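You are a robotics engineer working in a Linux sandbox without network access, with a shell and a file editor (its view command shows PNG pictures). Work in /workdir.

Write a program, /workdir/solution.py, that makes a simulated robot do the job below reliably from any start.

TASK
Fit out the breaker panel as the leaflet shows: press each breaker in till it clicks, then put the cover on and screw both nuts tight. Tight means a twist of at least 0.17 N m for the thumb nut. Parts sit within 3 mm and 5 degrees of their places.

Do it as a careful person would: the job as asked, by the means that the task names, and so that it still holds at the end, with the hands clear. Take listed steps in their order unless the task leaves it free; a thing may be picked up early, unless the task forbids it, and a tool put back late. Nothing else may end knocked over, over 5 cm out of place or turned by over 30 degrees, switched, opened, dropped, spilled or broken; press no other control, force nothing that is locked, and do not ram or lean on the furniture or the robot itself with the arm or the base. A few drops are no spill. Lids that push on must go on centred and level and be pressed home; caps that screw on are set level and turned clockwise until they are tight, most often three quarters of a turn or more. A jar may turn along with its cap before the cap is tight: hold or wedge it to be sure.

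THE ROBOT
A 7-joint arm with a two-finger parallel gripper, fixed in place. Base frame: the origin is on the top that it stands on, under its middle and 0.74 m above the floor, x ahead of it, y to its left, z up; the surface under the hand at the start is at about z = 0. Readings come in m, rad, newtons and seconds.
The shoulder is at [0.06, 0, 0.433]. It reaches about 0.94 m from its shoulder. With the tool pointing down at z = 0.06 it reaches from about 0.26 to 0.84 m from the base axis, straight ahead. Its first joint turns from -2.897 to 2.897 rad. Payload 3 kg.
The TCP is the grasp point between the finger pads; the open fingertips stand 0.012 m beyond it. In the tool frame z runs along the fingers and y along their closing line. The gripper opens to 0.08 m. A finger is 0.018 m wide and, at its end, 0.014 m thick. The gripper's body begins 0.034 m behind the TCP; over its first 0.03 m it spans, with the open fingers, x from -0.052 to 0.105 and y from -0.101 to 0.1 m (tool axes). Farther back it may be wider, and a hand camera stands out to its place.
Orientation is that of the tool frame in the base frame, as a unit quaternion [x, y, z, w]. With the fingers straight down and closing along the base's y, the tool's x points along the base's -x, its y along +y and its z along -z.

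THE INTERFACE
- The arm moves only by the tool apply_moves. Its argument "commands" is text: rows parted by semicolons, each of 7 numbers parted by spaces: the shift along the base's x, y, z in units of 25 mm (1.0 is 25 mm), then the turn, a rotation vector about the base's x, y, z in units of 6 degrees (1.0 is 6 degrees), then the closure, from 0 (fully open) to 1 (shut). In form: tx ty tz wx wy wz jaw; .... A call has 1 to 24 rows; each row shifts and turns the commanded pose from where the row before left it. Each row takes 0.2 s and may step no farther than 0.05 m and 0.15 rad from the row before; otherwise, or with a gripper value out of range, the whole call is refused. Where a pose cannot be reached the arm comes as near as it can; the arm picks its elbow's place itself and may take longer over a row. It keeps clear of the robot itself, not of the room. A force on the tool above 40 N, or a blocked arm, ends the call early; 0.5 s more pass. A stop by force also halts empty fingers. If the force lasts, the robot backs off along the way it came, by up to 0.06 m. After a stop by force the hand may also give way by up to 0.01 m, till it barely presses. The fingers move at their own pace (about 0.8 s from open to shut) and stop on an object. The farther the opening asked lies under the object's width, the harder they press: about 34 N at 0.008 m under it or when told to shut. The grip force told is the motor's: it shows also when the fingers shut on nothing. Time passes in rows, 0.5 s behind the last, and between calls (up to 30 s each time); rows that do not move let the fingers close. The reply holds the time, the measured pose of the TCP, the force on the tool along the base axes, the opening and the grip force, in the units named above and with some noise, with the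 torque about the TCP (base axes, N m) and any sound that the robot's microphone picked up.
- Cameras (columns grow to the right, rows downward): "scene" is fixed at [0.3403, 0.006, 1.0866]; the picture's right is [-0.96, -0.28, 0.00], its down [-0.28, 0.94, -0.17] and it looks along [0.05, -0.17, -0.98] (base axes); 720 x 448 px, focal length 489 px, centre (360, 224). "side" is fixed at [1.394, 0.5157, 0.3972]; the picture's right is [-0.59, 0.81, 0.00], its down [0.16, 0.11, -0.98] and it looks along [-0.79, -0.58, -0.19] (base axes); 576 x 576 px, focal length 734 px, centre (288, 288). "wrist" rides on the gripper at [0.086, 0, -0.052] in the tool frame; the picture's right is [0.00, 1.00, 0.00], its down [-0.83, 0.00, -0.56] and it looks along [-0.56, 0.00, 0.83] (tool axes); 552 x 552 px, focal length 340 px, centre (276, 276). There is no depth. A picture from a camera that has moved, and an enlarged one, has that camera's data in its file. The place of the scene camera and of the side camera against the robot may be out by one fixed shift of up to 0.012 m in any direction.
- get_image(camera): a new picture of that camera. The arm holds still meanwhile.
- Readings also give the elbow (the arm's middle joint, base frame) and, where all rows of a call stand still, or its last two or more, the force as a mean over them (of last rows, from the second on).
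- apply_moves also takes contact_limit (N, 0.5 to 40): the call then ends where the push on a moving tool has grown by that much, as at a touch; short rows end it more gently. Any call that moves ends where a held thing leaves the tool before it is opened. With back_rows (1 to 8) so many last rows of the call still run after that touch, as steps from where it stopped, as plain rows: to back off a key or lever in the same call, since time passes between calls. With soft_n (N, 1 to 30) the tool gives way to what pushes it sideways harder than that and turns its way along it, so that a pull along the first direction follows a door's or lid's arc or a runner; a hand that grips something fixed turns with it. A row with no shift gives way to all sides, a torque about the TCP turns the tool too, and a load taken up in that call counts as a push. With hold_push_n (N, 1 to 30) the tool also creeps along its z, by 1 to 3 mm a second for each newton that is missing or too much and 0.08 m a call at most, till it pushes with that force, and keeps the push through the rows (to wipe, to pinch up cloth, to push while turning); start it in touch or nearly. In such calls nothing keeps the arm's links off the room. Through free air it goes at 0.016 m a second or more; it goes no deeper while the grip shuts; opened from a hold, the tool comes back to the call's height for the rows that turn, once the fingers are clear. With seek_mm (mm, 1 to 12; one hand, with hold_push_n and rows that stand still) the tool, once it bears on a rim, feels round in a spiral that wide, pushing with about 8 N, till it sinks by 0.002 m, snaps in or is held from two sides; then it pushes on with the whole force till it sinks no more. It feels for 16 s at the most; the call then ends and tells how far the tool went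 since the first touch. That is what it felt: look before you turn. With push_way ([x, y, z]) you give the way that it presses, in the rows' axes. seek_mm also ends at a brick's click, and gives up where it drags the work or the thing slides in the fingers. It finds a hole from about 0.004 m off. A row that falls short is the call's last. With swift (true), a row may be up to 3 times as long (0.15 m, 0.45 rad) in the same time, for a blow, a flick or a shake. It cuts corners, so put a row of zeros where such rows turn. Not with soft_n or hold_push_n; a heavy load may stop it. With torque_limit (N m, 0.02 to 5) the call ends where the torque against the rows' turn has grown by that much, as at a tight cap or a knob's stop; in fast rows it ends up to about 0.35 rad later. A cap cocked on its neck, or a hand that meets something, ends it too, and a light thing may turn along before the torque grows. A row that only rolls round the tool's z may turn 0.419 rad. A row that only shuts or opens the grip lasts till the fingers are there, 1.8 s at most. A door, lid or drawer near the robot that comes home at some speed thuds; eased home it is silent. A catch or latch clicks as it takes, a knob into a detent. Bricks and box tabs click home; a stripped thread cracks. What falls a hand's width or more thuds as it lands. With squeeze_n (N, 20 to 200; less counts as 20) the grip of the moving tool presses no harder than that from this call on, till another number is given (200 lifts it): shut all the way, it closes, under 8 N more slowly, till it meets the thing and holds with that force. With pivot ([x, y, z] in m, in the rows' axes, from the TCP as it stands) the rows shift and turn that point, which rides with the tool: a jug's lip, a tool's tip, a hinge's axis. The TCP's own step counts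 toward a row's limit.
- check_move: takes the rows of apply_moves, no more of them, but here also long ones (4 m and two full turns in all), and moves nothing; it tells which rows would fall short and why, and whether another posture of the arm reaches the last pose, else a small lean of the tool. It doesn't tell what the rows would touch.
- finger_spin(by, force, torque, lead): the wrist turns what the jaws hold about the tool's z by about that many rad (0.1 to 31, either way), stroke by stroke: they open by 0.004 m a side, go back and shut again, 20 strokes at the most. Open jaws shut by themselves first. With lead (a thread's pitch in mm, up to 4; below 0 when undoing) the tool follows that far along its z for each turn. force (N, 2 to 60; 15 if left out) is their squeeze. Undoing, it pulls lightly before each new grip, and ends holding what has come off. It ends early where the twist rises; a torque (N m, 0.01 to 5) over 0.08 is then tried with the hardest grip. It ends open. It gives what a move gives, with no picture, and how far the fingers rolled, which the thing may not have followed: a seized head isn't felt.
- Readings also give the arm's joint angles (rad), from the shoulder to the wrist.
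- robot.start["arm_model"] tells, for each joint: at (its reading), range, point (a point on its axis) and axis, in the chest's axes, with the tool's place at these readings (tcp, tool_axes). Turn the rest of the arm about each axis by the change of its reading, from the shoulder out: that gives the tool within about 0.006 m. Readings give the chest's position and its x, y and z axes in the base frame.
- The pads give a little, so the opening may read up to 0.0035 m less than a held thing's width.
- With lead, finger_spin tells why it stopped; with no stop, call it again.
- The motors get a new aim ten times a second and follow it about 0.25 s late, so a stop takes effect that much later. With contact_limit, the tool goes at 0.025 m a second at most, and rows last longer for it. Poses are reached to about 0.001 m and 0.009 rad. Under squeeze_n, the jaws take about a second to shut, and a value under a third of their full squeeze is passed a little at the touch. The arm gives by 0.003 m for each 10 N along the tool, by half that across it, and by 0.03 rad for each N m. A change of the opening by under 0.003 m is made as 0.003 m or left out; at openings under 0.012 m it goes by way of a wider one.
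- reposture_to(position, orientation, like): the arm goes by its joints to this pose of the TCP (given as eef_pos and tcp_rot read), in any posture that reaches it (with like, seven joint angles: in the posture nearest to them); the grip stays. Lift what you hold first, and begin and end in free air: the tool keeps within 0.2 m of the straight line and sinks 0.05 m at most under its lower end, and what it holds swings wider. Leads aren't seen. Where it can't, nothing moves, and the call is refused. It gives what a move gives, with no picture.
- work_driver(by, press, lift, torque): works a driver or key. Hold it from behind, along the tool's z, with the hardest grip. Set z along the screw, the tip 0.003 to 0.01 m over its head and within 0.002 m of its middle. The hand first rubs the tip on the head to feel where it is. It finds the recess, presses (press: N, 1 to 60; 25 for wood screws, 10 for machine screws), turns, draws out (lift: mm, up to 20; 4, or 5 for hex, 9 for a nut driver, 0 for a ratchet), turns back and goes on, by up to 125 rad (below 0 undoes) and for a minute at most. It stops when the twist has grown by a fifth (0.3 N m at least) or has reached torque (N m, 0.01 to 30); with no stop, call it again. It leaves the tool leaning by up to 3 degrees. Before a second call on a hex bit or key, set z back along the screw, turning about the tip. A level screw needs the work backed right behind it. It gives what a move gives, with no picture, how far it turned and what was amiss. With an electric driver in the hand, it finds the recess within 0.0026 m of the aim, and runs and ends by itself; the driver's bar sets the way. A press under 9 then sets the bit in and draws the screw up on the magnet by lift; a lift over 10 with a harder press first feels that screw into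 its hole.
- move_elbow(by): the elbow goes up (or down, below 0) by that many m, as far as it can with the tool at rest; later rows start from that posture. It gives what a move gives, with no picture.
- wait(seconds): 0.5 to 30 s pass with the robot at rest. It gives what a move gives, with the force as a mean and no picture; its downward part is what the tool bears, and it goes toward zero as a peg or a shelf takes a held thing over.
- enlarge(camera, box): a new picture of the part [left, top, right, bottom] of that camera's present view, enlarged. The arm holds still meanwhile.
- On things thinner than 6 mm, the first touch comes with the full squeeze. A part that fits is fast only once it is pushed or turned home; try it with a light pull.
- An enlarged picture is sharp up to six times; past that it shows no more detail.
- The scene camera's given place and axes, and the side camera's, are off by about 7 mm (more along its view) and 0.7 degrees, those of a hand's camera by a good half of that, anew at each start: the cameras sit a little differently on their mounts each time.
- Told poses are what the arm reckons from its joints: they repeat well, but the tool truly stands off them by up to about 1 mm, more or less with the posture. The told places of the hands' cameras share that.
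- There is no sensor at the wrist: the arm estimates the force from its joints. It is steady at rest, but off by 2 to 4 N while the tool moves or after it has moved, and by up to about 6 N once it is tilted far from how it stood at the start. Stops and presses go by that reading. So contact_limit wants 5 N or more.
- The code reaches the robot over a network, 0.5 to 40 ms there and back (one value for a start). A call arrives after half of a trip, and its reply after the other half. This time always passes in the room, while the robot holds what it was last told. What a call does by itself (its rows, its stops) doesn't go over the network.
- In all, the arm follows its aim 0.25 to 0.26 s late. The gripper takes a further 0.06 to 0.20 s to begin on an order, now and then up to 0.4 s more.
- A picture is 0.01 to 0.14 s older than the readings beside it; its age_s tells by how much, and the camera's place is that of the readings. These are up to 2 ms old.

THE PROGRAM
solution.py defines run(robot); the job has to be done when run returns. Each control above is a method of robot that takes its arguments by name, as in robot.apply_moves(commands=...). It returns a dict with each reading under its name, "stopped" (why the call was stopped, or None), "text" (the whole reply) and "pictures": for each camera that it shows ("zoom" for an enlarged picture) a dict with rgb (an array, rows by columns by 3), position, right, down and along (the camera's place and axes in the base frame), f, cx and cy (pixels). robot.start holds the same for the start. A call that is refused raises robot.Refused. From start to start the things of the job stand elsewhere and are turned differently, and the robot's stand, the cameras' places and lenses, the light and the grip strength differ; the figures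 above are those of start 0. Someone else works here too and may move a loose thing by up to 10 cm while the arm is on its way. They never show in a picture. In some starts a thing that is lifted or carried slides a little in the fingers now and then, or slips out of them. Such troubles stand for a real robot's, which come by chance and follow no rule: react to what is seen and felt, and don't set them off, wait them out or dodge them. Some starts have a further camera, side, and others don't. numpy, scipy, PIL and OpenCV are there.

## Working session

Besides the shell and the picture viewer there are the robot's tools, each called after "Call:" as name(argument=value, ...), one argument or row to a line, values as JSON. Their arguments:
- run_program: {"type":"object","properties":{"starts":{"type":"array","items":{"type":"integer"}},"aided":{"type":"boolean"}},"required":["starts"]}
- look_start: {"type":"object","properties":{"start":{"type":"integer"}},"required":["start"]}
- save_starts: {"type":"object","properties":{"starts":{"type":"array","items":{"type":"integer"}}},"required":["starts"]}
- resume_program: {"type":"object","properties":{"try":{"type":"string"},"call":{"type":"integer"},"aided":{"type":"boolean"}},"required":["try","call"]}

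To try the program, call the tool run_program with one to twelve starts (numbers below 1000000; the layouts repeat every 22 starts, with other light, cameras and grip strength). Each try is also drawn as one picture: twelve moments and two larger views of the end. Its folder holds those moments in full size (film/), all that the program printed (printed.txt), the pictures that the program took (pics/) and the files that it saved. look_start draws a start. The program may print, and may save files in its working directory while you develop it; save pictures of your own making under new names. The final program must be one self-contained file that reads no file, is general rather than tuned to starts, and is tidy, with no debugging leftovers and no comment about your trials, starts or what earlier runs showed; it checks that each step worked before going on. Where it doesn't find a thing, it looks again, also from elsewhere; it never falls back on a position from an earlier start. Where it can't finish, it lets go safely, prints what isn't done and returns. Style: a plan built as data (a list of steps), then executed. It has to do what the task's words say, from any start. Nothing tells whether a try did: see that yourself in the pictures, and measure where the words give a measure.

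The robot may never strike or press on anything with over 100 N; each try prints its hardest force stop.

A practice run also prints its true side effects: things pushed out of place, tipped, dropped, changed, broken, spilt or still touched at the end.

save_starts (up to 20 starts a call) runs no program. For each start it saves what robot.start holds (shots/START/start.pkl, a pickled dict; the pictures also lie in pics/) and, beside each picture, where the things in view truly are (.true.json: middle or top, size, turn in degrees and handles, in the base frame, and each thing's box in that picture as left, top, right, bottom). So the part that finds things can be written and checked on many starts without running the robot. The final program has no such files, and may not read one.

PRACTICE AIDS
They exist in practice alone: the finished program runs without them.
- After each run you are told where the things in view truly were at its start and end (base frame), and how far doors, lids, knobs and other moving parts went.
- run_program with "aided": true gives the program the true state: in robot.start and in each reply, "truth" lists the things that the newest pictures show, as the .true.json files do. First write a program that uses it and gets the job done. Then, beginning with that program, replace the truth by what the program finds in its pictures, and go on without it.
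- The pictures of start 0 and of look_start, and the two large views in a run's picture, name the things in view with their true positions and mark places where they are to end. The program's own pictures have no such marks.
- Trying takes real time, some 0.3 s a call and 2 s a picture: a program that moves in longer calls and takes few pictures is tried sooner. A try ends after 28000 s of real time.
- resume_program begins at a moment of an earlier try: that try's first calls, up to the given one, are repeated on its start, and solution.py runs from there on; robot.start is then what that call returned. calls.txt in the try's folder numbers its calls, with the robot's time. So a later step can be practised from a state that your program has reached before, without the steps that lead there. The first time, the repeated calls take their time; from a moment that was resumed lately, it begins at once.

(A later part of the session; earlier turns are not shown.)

```bash
cd /workdir; ls; ls src dev; wc -l src/*.py; cat src/a_head.py src/b_shapes.py
```

```text
dev
pics
runs
shots
solution.py
src
start0
v
dev:
_all.py
build.py
cal.pkl
e1.py
e10.py
e2.py
e3.py
e4.py
e5.py
e6.py
e7.py
e8.py
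e9.py
ed.py
edge0.py
edges.pkl
exlib.py
exp2.py
fitgeo.py
fitgeo2.py
fitgeo3.py
lib.py
mkworlds.py
mont.py
mount0.npy
panels.pkl
rec.py
resume.py
rows.pkl
src_v021
src_v025
src_v028
src_v029
stuck
sumlog.py
surveys.pkl
t.py
t_19.py
t_any.py
t_arm.py
t_cal.py
t_cg.py
t_col.py
t_cov.py
t_det.py
t_hand.py
t_leaf.py
t_nut.py
t_nut2.py
t_panel.py
t_ped.py
t_plan.py
t_rand.py
t_route.py
t_slides.py
t_table.py
t_things.py
tri.py
w.py
worlds.pkl
x_common.py

src:
a_head.py
b_shapes.py
c_vision.py
d_find.py
e_arm.py
f_hand.py
g_grips.py
h_parts.py
j_bench.py
k_survey.py
l_plan.py
m_carry.py
n_fit.py
z_run.py
   103 src/a_head.py
   138 src/b_shapes.py
   226 src/c_vision.py
    89 src/d_find.py
   173 src/e_arm.py
   191 src/f_hand.py
    64 src/g_grips.py
   234 src/h_parts.py
   223 src/j_bench.py
   139 src/k_survey.py
   208 src/l_plan.py
   151 src/m_carry.py
   171 src/n_fit.py
    91 src/z_run.py
  2201 total
"""Fit out the breaker panel: press in six breakers, put the cover on, tighten two thumb nuts.

Lengths are metres and poses are 4 x 4 matrices. The wrist camera is calibrated on the panel,
every part is located by fitting an edge model of it to pictures, and every hand pose is checked
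against a box model of the table top and a model of the arm before the arm goes there.
"""
from contextlib import suppress
from copy import copy
from dataclasses import dataclass, replace
from functools import cache, cached_property
from itertools import combinations, product

import cv2
import numpy as np
from scipy.sparse.csgraph import dijkstra
from scipy.spatial import ConvexHull
from scipy.spatial.transform import Rotation

MM = 0.001
DEG = np.pi / 180
X, Y, Z = np.eye(3)


class Trouble(Exception):
    """A step did not work."""


class Lost(Trouble):
    """A part is no longer known to be at the pose that it still has."""

    def __init__(self, part, how):
        super().__init__(f"the {part.kind} part {how}")
        self.part = part


# ---------------------------------------------------------------- poses

def unit(v):
    return np.asarray(v, float) / np.linalg.norm(v)


def frame(position=(0, 0, 0), axes=None):
    pose = np.eye(4)
    pose[:3, 3] = position
    if axes is not None:
        pose[:3, :3] = axes
    return pose


def shift(x=0.0, y=0.0, z=0.0):
    return frame((x, y, z))


def turn(axis, angle):
    return frame(axes=Rotation.from_rotvec(np.asarray(axis, float) * angle).as_matrix())


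def twist(six):
    """The pose made of a shift and a rotation vector."""
    return frame(six[:3], cv2.Rodrigues(np.asarray(six[3:], float))[0])


def flat(x, y, yaw, z=0.0):
    return shift(x, y, z) @ turn(Z, yaw)


def inverse(pose):
    return frame(-pose[:3, :3].T @ pose[:3, 3], pose[:3, :3].T)


def carry(pose, points):
    return np.asarray(points, float) @ pose[:3, :3].T + pose[:3, 3]


def rotation_vector(axes):
    return Rotation.from_matrix(axes).as_rotvec()


def apart(a, b):
    """Distance and angle between two poses."""
    cosine = (np.trace(a[:3, :3].T @ b[:3, :3]) - 1) / 2
    return np.linalg.norm(a[:3, 3] - b[:3, 3]), np.arccos(np.clip(cosine, -1, 1))


def near(a, b, distance, angle):
    off, askew = apart(a, b)
    return off <= distance and askew <= angle


def between(a, b, share):
    swing = rotation_vector(b[:3, :3] @ a[:3, :3].T) * share
    return frame(a[:3, 3] + share * (b[:3, 3] - a[:3, 3]),
                 Rotation.from_rotvec(swing).as_matrix() @ a[:3, :3])


def heading(v):
    return np.arctan2(v[1], v[0])


def levelled(pose, z=0.0):
    return flat(*pose[:2, 3], heading(pose[:3, 0]), z)


# ---------------------------------------------------------------- the kit (figures in mm)

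def box(x0, x1, y0, y1, z0, z1):
    return np.array([[x0, y0, z0], [x1, y1, z1]]) * MM


def corners(solid):
    return np.array(list(product(*np.transpose(solid))))


def line(a, b):
    return [np.array([a, b]) * MM]


def outline(points):
    points = np.array(points) * MM
    return list(np.stack([points, np.roll(points, -1, 0)], 1))


def rectangle(x0, x1, y0, y1, z):
    return outline([(x0, y0, z), (x1, y0, z), (x1, y1, z), (x0, y1, z)])


def ring(centre, radius, u=X, v=Y, sides=12):
    angles = np.arange(sides)[:, None] * 2 * np.pi / sides
    radius *= 1 + (np.pi / sides) ** 2 / 3
    return outline(np.array(centre) + radius * (np.cos(angles) * u + np.sin(angles) * v))


def uprights(xs, ys, z0, z1):
    return [line((x, y, z0), (x, y, z1))[0] for x in xs for y in ys]


@dataclass
class Shape:
    edges: list                                  # what shows in a picture
    solids: list                                 # what hides edges
    hull: list                                   # what the hand keeps clear of
    rounded: int = 0                             # so many of the first edges are not sharp

    @property
    def middle(self):
        return (np.min(self.hull, (0, 1)) + np.max(self.hull, (0, 1))) / 2


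PITCH = 25.4 * MM
TRAY_Z = 13.2 * MM
RIM_Z = 66.3 * MM
STUD_Z = 79.5 * MM
STUDS = {"front": (-80, -61), "back": (50, 61)}
SHOULDER_Z = 52 * MM
BREAKER_HEIGHT = 74 * MM
RIVETS = ((28, 22), (27, 44), (-12, 44), (-28, 20))
PLATE = 2 * MM
COVER_REST = box(-118, 118, -55, 55, -18, 0)
COVER_REST_Z = 18 * MM
HANDLE_Y = -52 * MM
STICKER = (45, 105.2, -68.9, -40.8)
NUT_RADIUS = 12.1 * MM
NUT_HEIGHT = 14 * MM
NUT_GRIP = 15.5 * MM     # the TCP over the foot of a nut that is turned


def panel_shape():
    edges = (rectangle(-119, 119, -78, 78, 66.3) + rectangle(-116, 116, -75, 75, 66.3)
             + rectangle(-119, 119, -78, 78, 0) + rectangle(-100.2, 100.2, 17.8, 32.2, 13.4)
             + rectangle(-39.8, 89.8, -65.9, -57.1, 17) + rectangle(-101.7, 101.7, 45.7, 62.1, 3.6))
    solids = [box(-119, 119, -78, -75, 0, 66.3), box(-119, 119, 75, 78, 0, 66.3),
              box(-119, -116, -78, 78, 0, 66.3), box(116, 119, -78, 78, 0, 66.3),
              box(-119, 119, -78, 78, -5, 3.6), box(-39.8, 89.8, -65.9, -57.1, 0, 17)]
    solids += [box(-108, 108, -43, -38.5, 0, 20), box(-108, 108, 38.5, 43, 0, 20),
               box(-108, -102, -43, 43, 0, 20), box(102, 108, -43, 43, 0, 20)]
    hull = solids[:4] + [box(-119, 119, -78, 78, 0, 23), box(-141, 141, -12, 12, 0, 2), box(-136, 136, -5, 5, 0, 4.7)]
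    for x in (np.arange(8) - 3.5) * PITCH / MM:
        solids.append(box(x - 1.3, x + 1.3, 17, 33, 0, 23))
    for x, y in STUDS.values():
        inner, outer = np.sign(y) * 52, np.sign(y) * 75
        edges += rectangle(x - 11, x + 11, inner, outer, 66.3) + ring((x, y, 79.5), 2)
        fittings = [box(x - 11, x + 11, *sorted((inner, outer)), 64, 66.3),
                    box(x - 2.7, x + 2.7, y - 2.7, y + 2.7, 60, 79.3)]
        solids += fittings
        hull += fittings
    return Shape(edges, solids, hull)


def breaker_shape(poles):
    """Origin under the middle, x across, y towards the bus bar, z towards the toggle."""
    half = poles * 12.7 - 0.45
    toggle = poles * 12.7 - 8.7
    solids = [box(-half, half, -38, 38, 0, 52), box(-half, half, -22, 22, 52, 64.7),
              box(-toggle, toggle, -3, 5, 64.7, 74)]
    side = half - 0.15
    rounded = (rectangle(-side, side, -37.8, 37.8, 51.8) + rectangle(-side, side, -37.8, 37.8, 1.6)
               + uprights((-side, side), (-37.8, 37.8), 3, 52)
               + rectangle(-side, side, -21.9, 21.9, 64.5) + uprights((-side, side), (-21.9, 21.9), 52, 64))
    sharp = [line((-half, y, 52), (half, y, 52))[0] for y in (-22, 22)]
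    for x, (y, z) in product((-half - 0.1, half + 0.1), RIVETS):
        sharp += ring((x, y, z), 2.15, Y, Z)
    return Shape(rounded + sharp, solids, solids, len(rounded))


def cover_shape():
    rounded = (rectangle(-120.9, 120.9, -79.9, 79.9, 1.9) + rectangle(-120.9, 120.9, -79.9, 79.9, 0.1)
               + rectangle(-103, 103, -23.7, 23.7, 1.9) + rectangle(-103, 103, -23.7, 23.7, 0.1)
               + rectangle(-19.6, 19.6, -57.7, -46.3, 23.4) + uprights((-19.6, 19.6), (-57.7, -46.3), 4, 22))
    sharp = rectangle(-101.2, 101.2, 26.6, 39.7, 2) + rectangle(*STICKER, 2)
    for x, y in STUDS.values():
        sharp += ring((x, y, 2), 3.6)
    solids = [box(-121, 121, -80, -23.7, 0, 2), box(-121, 121, 23.7, 80, 0, 2),
              box(-121, -103, -80, 80, 0, 2), box(103, 121, -80, 80, 0, 2), box(-20, 20, -58, -46, 0, 24)]
    return Shape(rounded + sharp, solids, [box(-121, 121, -80, 80, 0, 2), solids[-1]], len(rounded))


def nut_shape():
    edges = ring((0, 0, 14), 11.9, sides=24) + ring((0, 0, 4), 11.9, sides=24) + ring((0, 0, 14), 3.1) + ring((0, 0, 0), 3.1)
    solids = [box(-x, x, -y, y, 4, 14) for x, y in ((11.7, 3.2), (10.5, 6), (8.6, 8.6), (6, 10.5), (3.2, 11.7))]
    return Shape(edges, solids + [box(-4.8, 4.8, -4.8, 4.8, 0, 4)], [box(-12.5, 12.5, -12.5, 12.5, 0, 14)])


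def leaflet_shape():
    """The printed face, x across it and y up it from the middle of its foot."""
    edges = rectangle(-210, 210, 0, 303, 0) + rectangle(-202, 202, 7, 273, 0) + line((-202, 140, 0), (202, 140, 0))
    for x in (-101, 0, 101):
        edges += line((x, 7, 0), (x, 273, 0))
    return Shape(edges, [box(-210, 210, 0, 303, -3, 0)], [box(-214, 214, -4, 307, -150, 4)])


LEAFLET = leaflet_shape()
LEAFLET_LEAN = turn(X, 60 * DEG)
PANEL = panel_shape()
COVER = cover_shape()
NUT = nut_shape()
POLES = {"red": 2, "yellow": 2, "green": 1, "blue": 1}
BREAKERS = {colour: breaker_shape(poles) for colour, poles in POLES.items()}
SHAPES = {**BREAKERS, "cover": COVER, "nut": NUT}
KIT = {"cover": 1, "red": 1, "yellow": 1, "green": 2, "blue": 2, "nut": 2}
```

```bash
cd /workdir; cat src/c_vision.py src/d_find.py
```

```text
# ---------------------------------------------------------------- pictures and edge fitting

def hidden(points, eye, solids):
    """Which points lie behind one of the boxes, seen from the eye."""
    solids = np.asarray(solids) + [[0.3 * MM], [-0.3 * MM]]
    way = eye - points
    way[np.abs(way) < 1e-9] = 1e-9
    enter, leave = 0.0, 1.0
    for k in range(3):
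        low, high = ((solids[:, side, k, None] - points[:, k]) / way[:, k] for side in (0, 1))
        enter, leave = np.maximum(enter, np.minimum(low, high)), np.minimum(leave, np.maximum(low, high))
    return (enter < leave).any(0)


def ramp(value, low, high):
    return np.clip((value - low) / (high - low), 0, 1)


class View:
    """A picture, its camera, and the things that block its sight as (pose, boxes)."""

    def __init__(self, picture, cast=0.0):
        rgb = np.asarray(picture["rgb"], np.float32)
        self.size = np.array(rgb.shape[1::-1])
        self.cast = cast
        self.focal = float(picture["f"])
        self.centre = np.array([picture["cx"], picture["cy"]], float)
        axes = np.array([picture["right"], picture["down"], picture["along"]]).T
        self.told = frame(picture["position"], Rotation.from_matrix(axes).as_matrix())
        self.pose = self.told
        self.blinds = []
        smooth = cv2.GaussianBlur(rgb, (0, 0), 0.7)
        self.tone = np.sqrt(smooth + 8)
        red, green, blue = np.log(smooth + 12).transpose(2, 0, 1)
        # Lightness, red against blue, and green against both: a colour cast only shifts these.
        self.tint = np.dstack([(red + green + blue) / 3, red - blue, 2 * green - red - blue])

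    @property
    def eye(self):
        return self.pose[:3, 3]

    @cached_property
    def colours(self):
        """How much each pixel looks like each kind of part, and like a breaker's grey body."""
        _, warm, green = (self.tint - np.float32(self.cast)).transpose(2, 0, 1)
        gold = ramp(green, 0.17, 0.37) * ramp(warm, 0.5, 0.8)
        return {"red": ramp(-green, 0.3, 0.5), "green": ramp(green, 0.25, 0.45) * ramp(-warm, -0.5, -0.3),
                "blue": ramp(-warm, 0.28, 0.52) * ramp(-green, -0.4, -0.2), "yellow": gold, "nut": gold, "cover": gold,
                "body": ramp(-warm, -0.24, -0.1) * ramp(warm, -0.6, -0.4) * ramp(-np.abs(green), -0.4, -0.25)}

    def within(self, pose):
        """The same view, told in the frame of a pose."""
        moved = copy(self)
        moved.pose = inverse(pose) @ self.pose
        moved.blinds = [(inverse(pose) @ place, solids) for place, solids in self.blinds]
        return moved

    def project(self, points):
        local = carry(inverse(self.pose), points)
        return self.centre + self.focal * local[..., :2] / np.maximum(local[..., 2:], 1e-4)

    def on_level(self, pixels, z):
        pixels = np.asarray(pixels, float)
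        rays = np.concatenate([(pixels - self.centre) / self.focal, np.ones(pixels.shape[:-1] + (1,))], -1)
        rays = rays @ self.pose[:3, :3].T
        return self.eye + rays * (z - self.eye[2]) / np.minimum(rays[..., 2:], -1e-3)

    def scale(self, point):
        """Pixels to the metre at that point."""
        return self.focal / max((point - self.eye) @ self.pose[:3, 2], 0.02)

    def shows(self, points, blinds=(), border=2):
        pixels = self.project(points)
        seen = ((pixels > border) & (pixels < self.size - border)).all(-1)
        for pose, solids in [*self.blinds, *blinds]:
            back = inverse(pose)
            seen &= ~hidden(carry(back, points), carry(back, self.eye), solids)
        return seen

    def read(self, image, pixels, smoothing=cv2.INTER_LINEAR):
        grid = np.clip(np.asarray(pixels) - 0.5, -10, 10000).astype(np.float32)
        grid = grid if grid.ndim == 3 else grid[:, None]
        values = cv2.remap(image, grid[..., 0], grid[..., 1], smoothing, borderMode=cv2.BORDER_REPLICATE)
        return values if np.ndim(pixels) == 3 else values[:, 0]


def match_edges(view, shape, pose, reach, blinds):
    """Points on the model's visible edges with the picture's edge that lies within reach of each."""
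    edges = carry(pose, shape.edges)
    ends = view.project(edges)
    counts = np.clip(np.linalg.norm(ends[:, 1] - ends[:, 0], axis=1) / 4, 1, 70).astype(int)
    which = np.repeat(np.arange(len(edges)), counts)
    share = np.concatenate([(np.arange(n) + 0.5) / n for n in counts])[:, None]
    span = edges[which, 1] - edges[which, 0]
    points = edges[which, 0] + share * span
    seen = view.shows(points, [(pose, shape.solids), *blinds], reach + 2)
    points, span, rounded = points[seen], span[seen], which[seen] < shape.rounded
    if len(points) < 8:
        return None
    pixels = view.project(points)
    along = view.project(points + 1e-3 * span) - pixels
    along /= np.linalg.norm(along, axis=1, keepdims=True) + 1e-12
    across = along[:, ::-1] * [-1, 1]
    steps = np.arange(-reach - 1, reach + 1.01, 0.5)
    track = pixels[:, None] + steps[:, None] * across[:, None]
    profile = sum(view.read(view.tone, track + side * along[:, None], cv2.INTER_CUBIC) for side in (-1.3, 0, 1.3))
    slope = np.linalg.norm(profile[:, 2:] - profile[:, :-2], axis=2) / 3
    inner, steps = slope[:, 1:-1], steps[2:-2]
    merit = np.sqrt(inner) * np.exp(-(steps / reach) ** 2) * (inner >= slope[:, :-2]) * (inner > slope[:, 2:])
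    best, rows = merit.argmax(1), np.arange(len(points))
    before, peak, after = slope[rows, best], slope[rows, best + 1], slope[rows, best + 2]
    aside = steps[best] + np.clip(0.25 * (before - after) / np.minimum(before - 2 * peak + after, -1e-6), -0.5, 0.5)
    weight = ramp(peak, 0.1, 0.45) * (merit.max(1) > 0)
    model, eye = carry(inverse(pose), points), carry(inverse(pose), view.eye)
    # Where a rounded edge is not an outline, its place in the picture depends on the light.
    trust = np.where(rounded & hidden(model + 0.03 * (model - eye), eye, shape.solids), 0.1, 1)
    return model, pixels + aside[:, None] * across, across, weight, trust


def edge_errors(view, pose, matches):
    """Misses in pixels, and how they change as the thing or the camera shifts and turns."""
    model, found, across = matches[:3]
    points = carry(pose, model)
    local = carry(inverse(view.pose), points)
    flat_on = local[:, :2] / local[:, 2:]
    miss = ((view.centre + view.focal * flat_on - found) * across).sum(1)
    pull = np.column_stack([across, -(across * flat_on).sum(1)]) * view.focal / local[:, 2:]
    in_base = pull @ view.pose[:3, :3].T
    return (miss, np.hstack([in_base, np.cross(points - pose[:3, 3], in_base)]),
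            -np.hstack([pull, np.cross(local, pull)]))


def nudged(pose, six):
    """The pose shifted and turned about its own origin, along the base's axes."""
    return frame(pose[:3, 3] + six[:3], twist(six)[:3, :3] @ pose[:3, :3])


def offset(pose, goal):
    """The shift and turn that nudge a pose onto the goal."""
    return np.r_[goal[:3, 3] - pose[:3, 3], rotation_vector(goal[:3, :3] @ pose[:3, :3].T)]


@dataclass
class Fit:
    pose: np.ndarray
    support: float = 0.0     # share of the visible model edges that the picture confirms
    points: int = 0


def leeway(slide, spin, rise=0.3 * MM, tilt=0.2 * DEG):
    return np.array([slide, slide, rise, tilt, tilt, spin])


def fit(views, shape, start, slack, blinds=(), reach=4 * MM, first=None, pivot=None):
    """Move a model onto the edges in the pictures; slack is how far the start may be off, at the pivot if one is given."""
    change, result, lever = np.zeros(6) if first is None else offset(start, first), Fit(start), np.eye(6)
    if pivot is not None:
        lever[:3, 3:] = np.cross(np.eye(3), pivot - start[:3, 3]).T
    stiffness = lever.T @ np.diag(4 / slack ** 2) @ lever
    for share in (1, 0.7, 0.45, 0.3, 0.2, 0.1, 0):
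        pose = nudged(start, change)
        reaches = [np.clip(round(share * reach * v.scale(pose[:3, 3])), 2, 30) for v in views]
        found = [(v, r, match_edges(v, shape, pose, r, blinds)) for v, r in zip(views, reaches)]
        found = [entry for entry in found if entry[2]]
        if not found:
            return Fit(start)
        for _ in range(3):
            normal, pull, hits = stiffness, stiffness @ change, []
            for view, pixels, matches in found:
                miss, by_pose, _ = edge_errors(view, nudged(start, change), matches)
                weight = matches[3] * matches[4] / (1 + (miss / (0.3 * pixels)) ** 2)
                normal = normal + by_pose.T @ (by_pose * weight[:, None])
                pull = pull + by_pose.T @ (weight * miss)
                hits.append(matches[3] * (np.abs(miss) < max(0.9, 0.4 * MM * view.scale(pose[:3, 3]))))
            change = change - np.linalg.solve(normal, pull)
        hits = np.concatenate(hits)
        result = Fit(nudged(start, change), hits.mean(), len(hits))
    return result


def best_fit(fits):
    return max(fits, key=lambda result: result.support * min(result.points, 100), default=Fit(np.eye(4)))


def search(views, shape, start, slack, blinds=(), hops=(9, 6, 3)):
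    """Like fit, with fresh tries round the best one, since edges lie side by side."""
    best = fit(views, shape, start, slack, blinds, hops[0] * MM)
    for hop in np.array(hops) * MM:
        ways = [way * side for way in best.pose[:3, :3].T for side in (-1, 1) if np.abs(way) @ slack[:3] > hop / 2]
        if best.support < 0.9:
            best = best_fit([best, *(fit(views, shape, start, slack, blinds, 0.7 * hop, shift(*hop * way) @ best.pose)
                                     for way in ways)])
    return best


def calibrate(views, panel):
    """The wrist camera's place on its mount and the panel's pose, from views of the panel; and how many agree."""
    stiffness = 4 / np.r_[leeway(0.05, 0.2, 1.5 * MM, 0.2 * DEG), [6 * MM] * 2, 12 * MM, [0.6 * DEG] * 3,
                          np.tile([0.1 * MM] * 3 + [0.02 * DEG] * 3, len(views))] ** 2
    state, fits = np.zeros(len(stiffness)), [Fit(panel)] * len(views)
    matches = [None] * len(views)
    for _ in range(2):
        for k, view in enumerate(views):
            view.pose = view.told @ twist(state[6:12])
            if fits[k].support < 0.82:
                again = search([view], PANEL, nudged(panel, state[:6]), leeway(0.03, 0.1, 0.012, 1 * DEG))
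                if again.support > fits[k].support and again.points > 150:
                    fits[k], matches[k] = again, match_edges(view, PANEL, again.pose, 2, ())
        good = [k for k, each in enumerate(fits) if each.support > max(0.6, 0.87 * best_fit(fits).support)]
        for spread in (30, 10, 3, 1, 0.5, 0.5, 0.5):
            normal, pull = np.diag(stiffness), stiffness * state
            for k in good:
                own = slice(12 + 6 * k, 18 + 6 * k)
                views[k].pose = views[k].told @ twist(state[6:12] + state[own])
                miss, by_pose, by_camera = edge_errors(views[k], nudged(panel, state[:6]), matches[k])
                slopes = np.zeros((len(miss), len(state)))
                slopes[:, :6], slopes[:, 6:12], slopes[:, own] = by_pose, by_camera, by_camera
                weight = matches[k][3] / (1 + (miss / spread) ** 2)
                normal += slopes.T @ (slopes * weight[:, None])
                pull += slopes.T @ (weight * miss)
            state -= np.linalg.solve(normal, pull)
    for view in views:
        view.pose = view.told @ twist(state[6:12])
    return twist(state[6:12]), nudged(panel, state[:6]), len(good)


# ---------------------------------------------------------------- finding things

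LIGHT, WARM, GREEN = range(3)


def likely_places(view, z, centre, size, merit, count):
    """The best poses on a level for a pattern; merit(patch) scores it from the mean tints of rectangles."""
    step = 4 * MM
    ticks = np.arange(-size / 2, size / 2, step)
    grid = np.dstack([*np.meshgrid(ticks, ticks), np.zeros((len(ticks),) * 2)])
    found = []
    for yaw in np.arange(0, 360, 4) * DEG:
        level = flat(centre[0], centre[1], yaw, z)
        pixels = view.project(carry(level, grid))
        plan = view.read(view.tint, pixels)

        def patch(x0, x1, y0, y1):
            mean = cv2.blur(plan, (int((x1 - x0) * MM / step) | 1, int((y1 - y0) * MM / step) | 1))
            return np.roll(mean, (-round((y0 + y1) / 2 * MM / step), -round((x0 + x1) / 2 * MM / step)), (0, 1))

        score = np.where(((pixels > 0) & (pixels < view.size)).all(-1), merit(patch), -9)
        for _ in range(2):
            row, column = np.unravel_index(score.argmax(), score.shape)
            found.append((score[row, column], level @ shift(ticks[column], ticks[row], -z)))
            score[max(row - 10, 0):row + 10, max(column - 10, 0):column + 10] = -9
    places = []
    for _, pose in sorted(found, key=lambda entry: -entry[0]):
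        if len(places) < count and not any(near(pose, other, 15 * MM, 15 * DEG) for other in places):
            places.append(pose)
    return places


def panel_merit(patch):
    """A copper strip on a dark tray."""
    scores = []
    for x0, x1 in ((-98, -32), (-32, 32), (32, 98)):
        strip, tray, rail = patch(x0, x1, 20, 30), patch(x0, x1, -16, 12), patch(x0, x1, 37, 43)
        scores.append(np.minimum(strip[..., WARM] - np.maximum(tray[..., WARM], rail[..., WARM]), 0.6)
                      + 0.3 * np.clip(strip[..., LIGHT] - tray[..., LIGHT], -1, 0.5)
                      + 0.3 * np.clip(patch(x0, x1, -70, -46)[..., LIGHT] - tray[..., LIGHT], -1, 0.3))
    ends = np.maximum(patch(-118, -106, 20, 30)[..., WARM], patch(106, 118, 20, 30)[..., WARM])
    return np.mean(scores, 0) + 0.5 * np.min(scores, 0) + 0.3 * np.minimum(patch(-98, 98, 20, 30)[..., WARM] - ends, 0.5)


def cover_merit(patch):
    """A grey plate with a yellow sticker, a black handle and a white strip."""
    plate = (patch(-110, -30, -72, -32) + patch(-110, 110, 46, 74)) / 2
    sticker, handle, strip = patch(50, 100, -65, -45), patch(-16, 16, -57, -47), patch(-98, 98, 29, 37)
    return (np.minimum(sticker[..., GREEN] - plate[..., GREEN], 0.7)
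            + 0.5 * np.minimum(sticker[..., WARM] - plate[..., WARM], 1)
            + np.minimum(plate[..., LIGHT] - handle[..., LIGHT], 0.5)
            + 1.5 * np.minimum(strip[..., LIGHT] - plate[..., LIGHT], 0.3)
            - np.abs(strip[..., WARM] - plate[..., WARM]) / 2)


def find_panel(view):
    centre = view.on_level(view.centre, 0)
    places = likely_places(view, TRAY_Z, centre, 1.5, panel_merit, 5)
    return best_fit(fit([view], PANEL, place @ shift(x), leeway(0.03, 0.1, 8 * MM, 0.7 * DEG), reach=7 * MM)
                    for place in places for x in (-8 * MM, 0, 8 * MM))


def find_cover(view, around, blinds):
    places = likely_places(view, COVER_REST_Z + PLATE, around, 0.9, cover_merit, 4)
    slack = leeway(0.03, 0.1, 3 * MM, 1 * DEG)
    rough = best_fit(fit([view], COVER, place @ shift(z=COVER_REST_Z), slack, blinds, 8 * MM) for place in places)
    return search([view], COVER, rough.pose, slack, blinds, (14, 7, 3)) if rough.support > 0.4 else rough


def find_leaflet(views, panel):
    """The leaflet behind the panel, by its eight dark drawings on light paper."""
    middles = np.array([(x, y, 0) for x in (-152, -51, 51, 152) for y in (58, 196)]) * MM
    drawings = middles[:, None] + np.array([(-22, 0, 0), (0, 0, 0), (22, 0, 0), (0, -14, 0), (0, 14, 0)]) * MM
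    paper = middles[:, None] + np.array([(-25, -44, 0), (20, -44, 0), (-20, 45, 0), (-46, -30, 0), (46, 30, 0)]) * MM
    poses = np.array([panel @ flat(x, y, yaw) @ LEAFLET_LEAN for x, y, yaw in product(
        np.arange(-0.24, 0.24, 0.012), np.arange(0.09, 0.3, 0.008), np.arange(-24, 25, 3) * DEG)])
    spots = np.einsum("nij,kj->nki", poses[:, :3, :3], np.r_[paper, drawings].reshape(-1, 3)) + poses[:, None, :3, 3]
    score = np.zeros(len(poses))
    for view in views:
        pixels = view.project(spots)
        light = view.read(cv2.GaussianBlur(view.tint[..., LIGHT], (0, 0), 2), pixels).reshape(len(poses), 2, 8, -1).mean(3)
        inside = ((pixels > 0) & (pixels < view.size)).reshape(len(poses), 2, 8, -1).all((1, 3))
        score += (np.clip(light[:, 0] - light[:, 1], -0.4, 0.4) * inside).sum(1)
    slack, blinds = leeway(0.03, 0.1, 3 * MM), [(panel, PANEL.solids[:5])]
    rough = best_fit(fit(views, LEAFLET, poses[k], slack, blinds, 8 * MM) for k in np.argsort(-score)[:6])
    rough = search(views, LEAFLET, rough.pose, slack, blinds, (14, 7))
    return best_fit(search(views, LEAFLET, rough.pose @ shift(x), slack, blinds, (7,)) for x in (-0.101, 0, 0.101))
```

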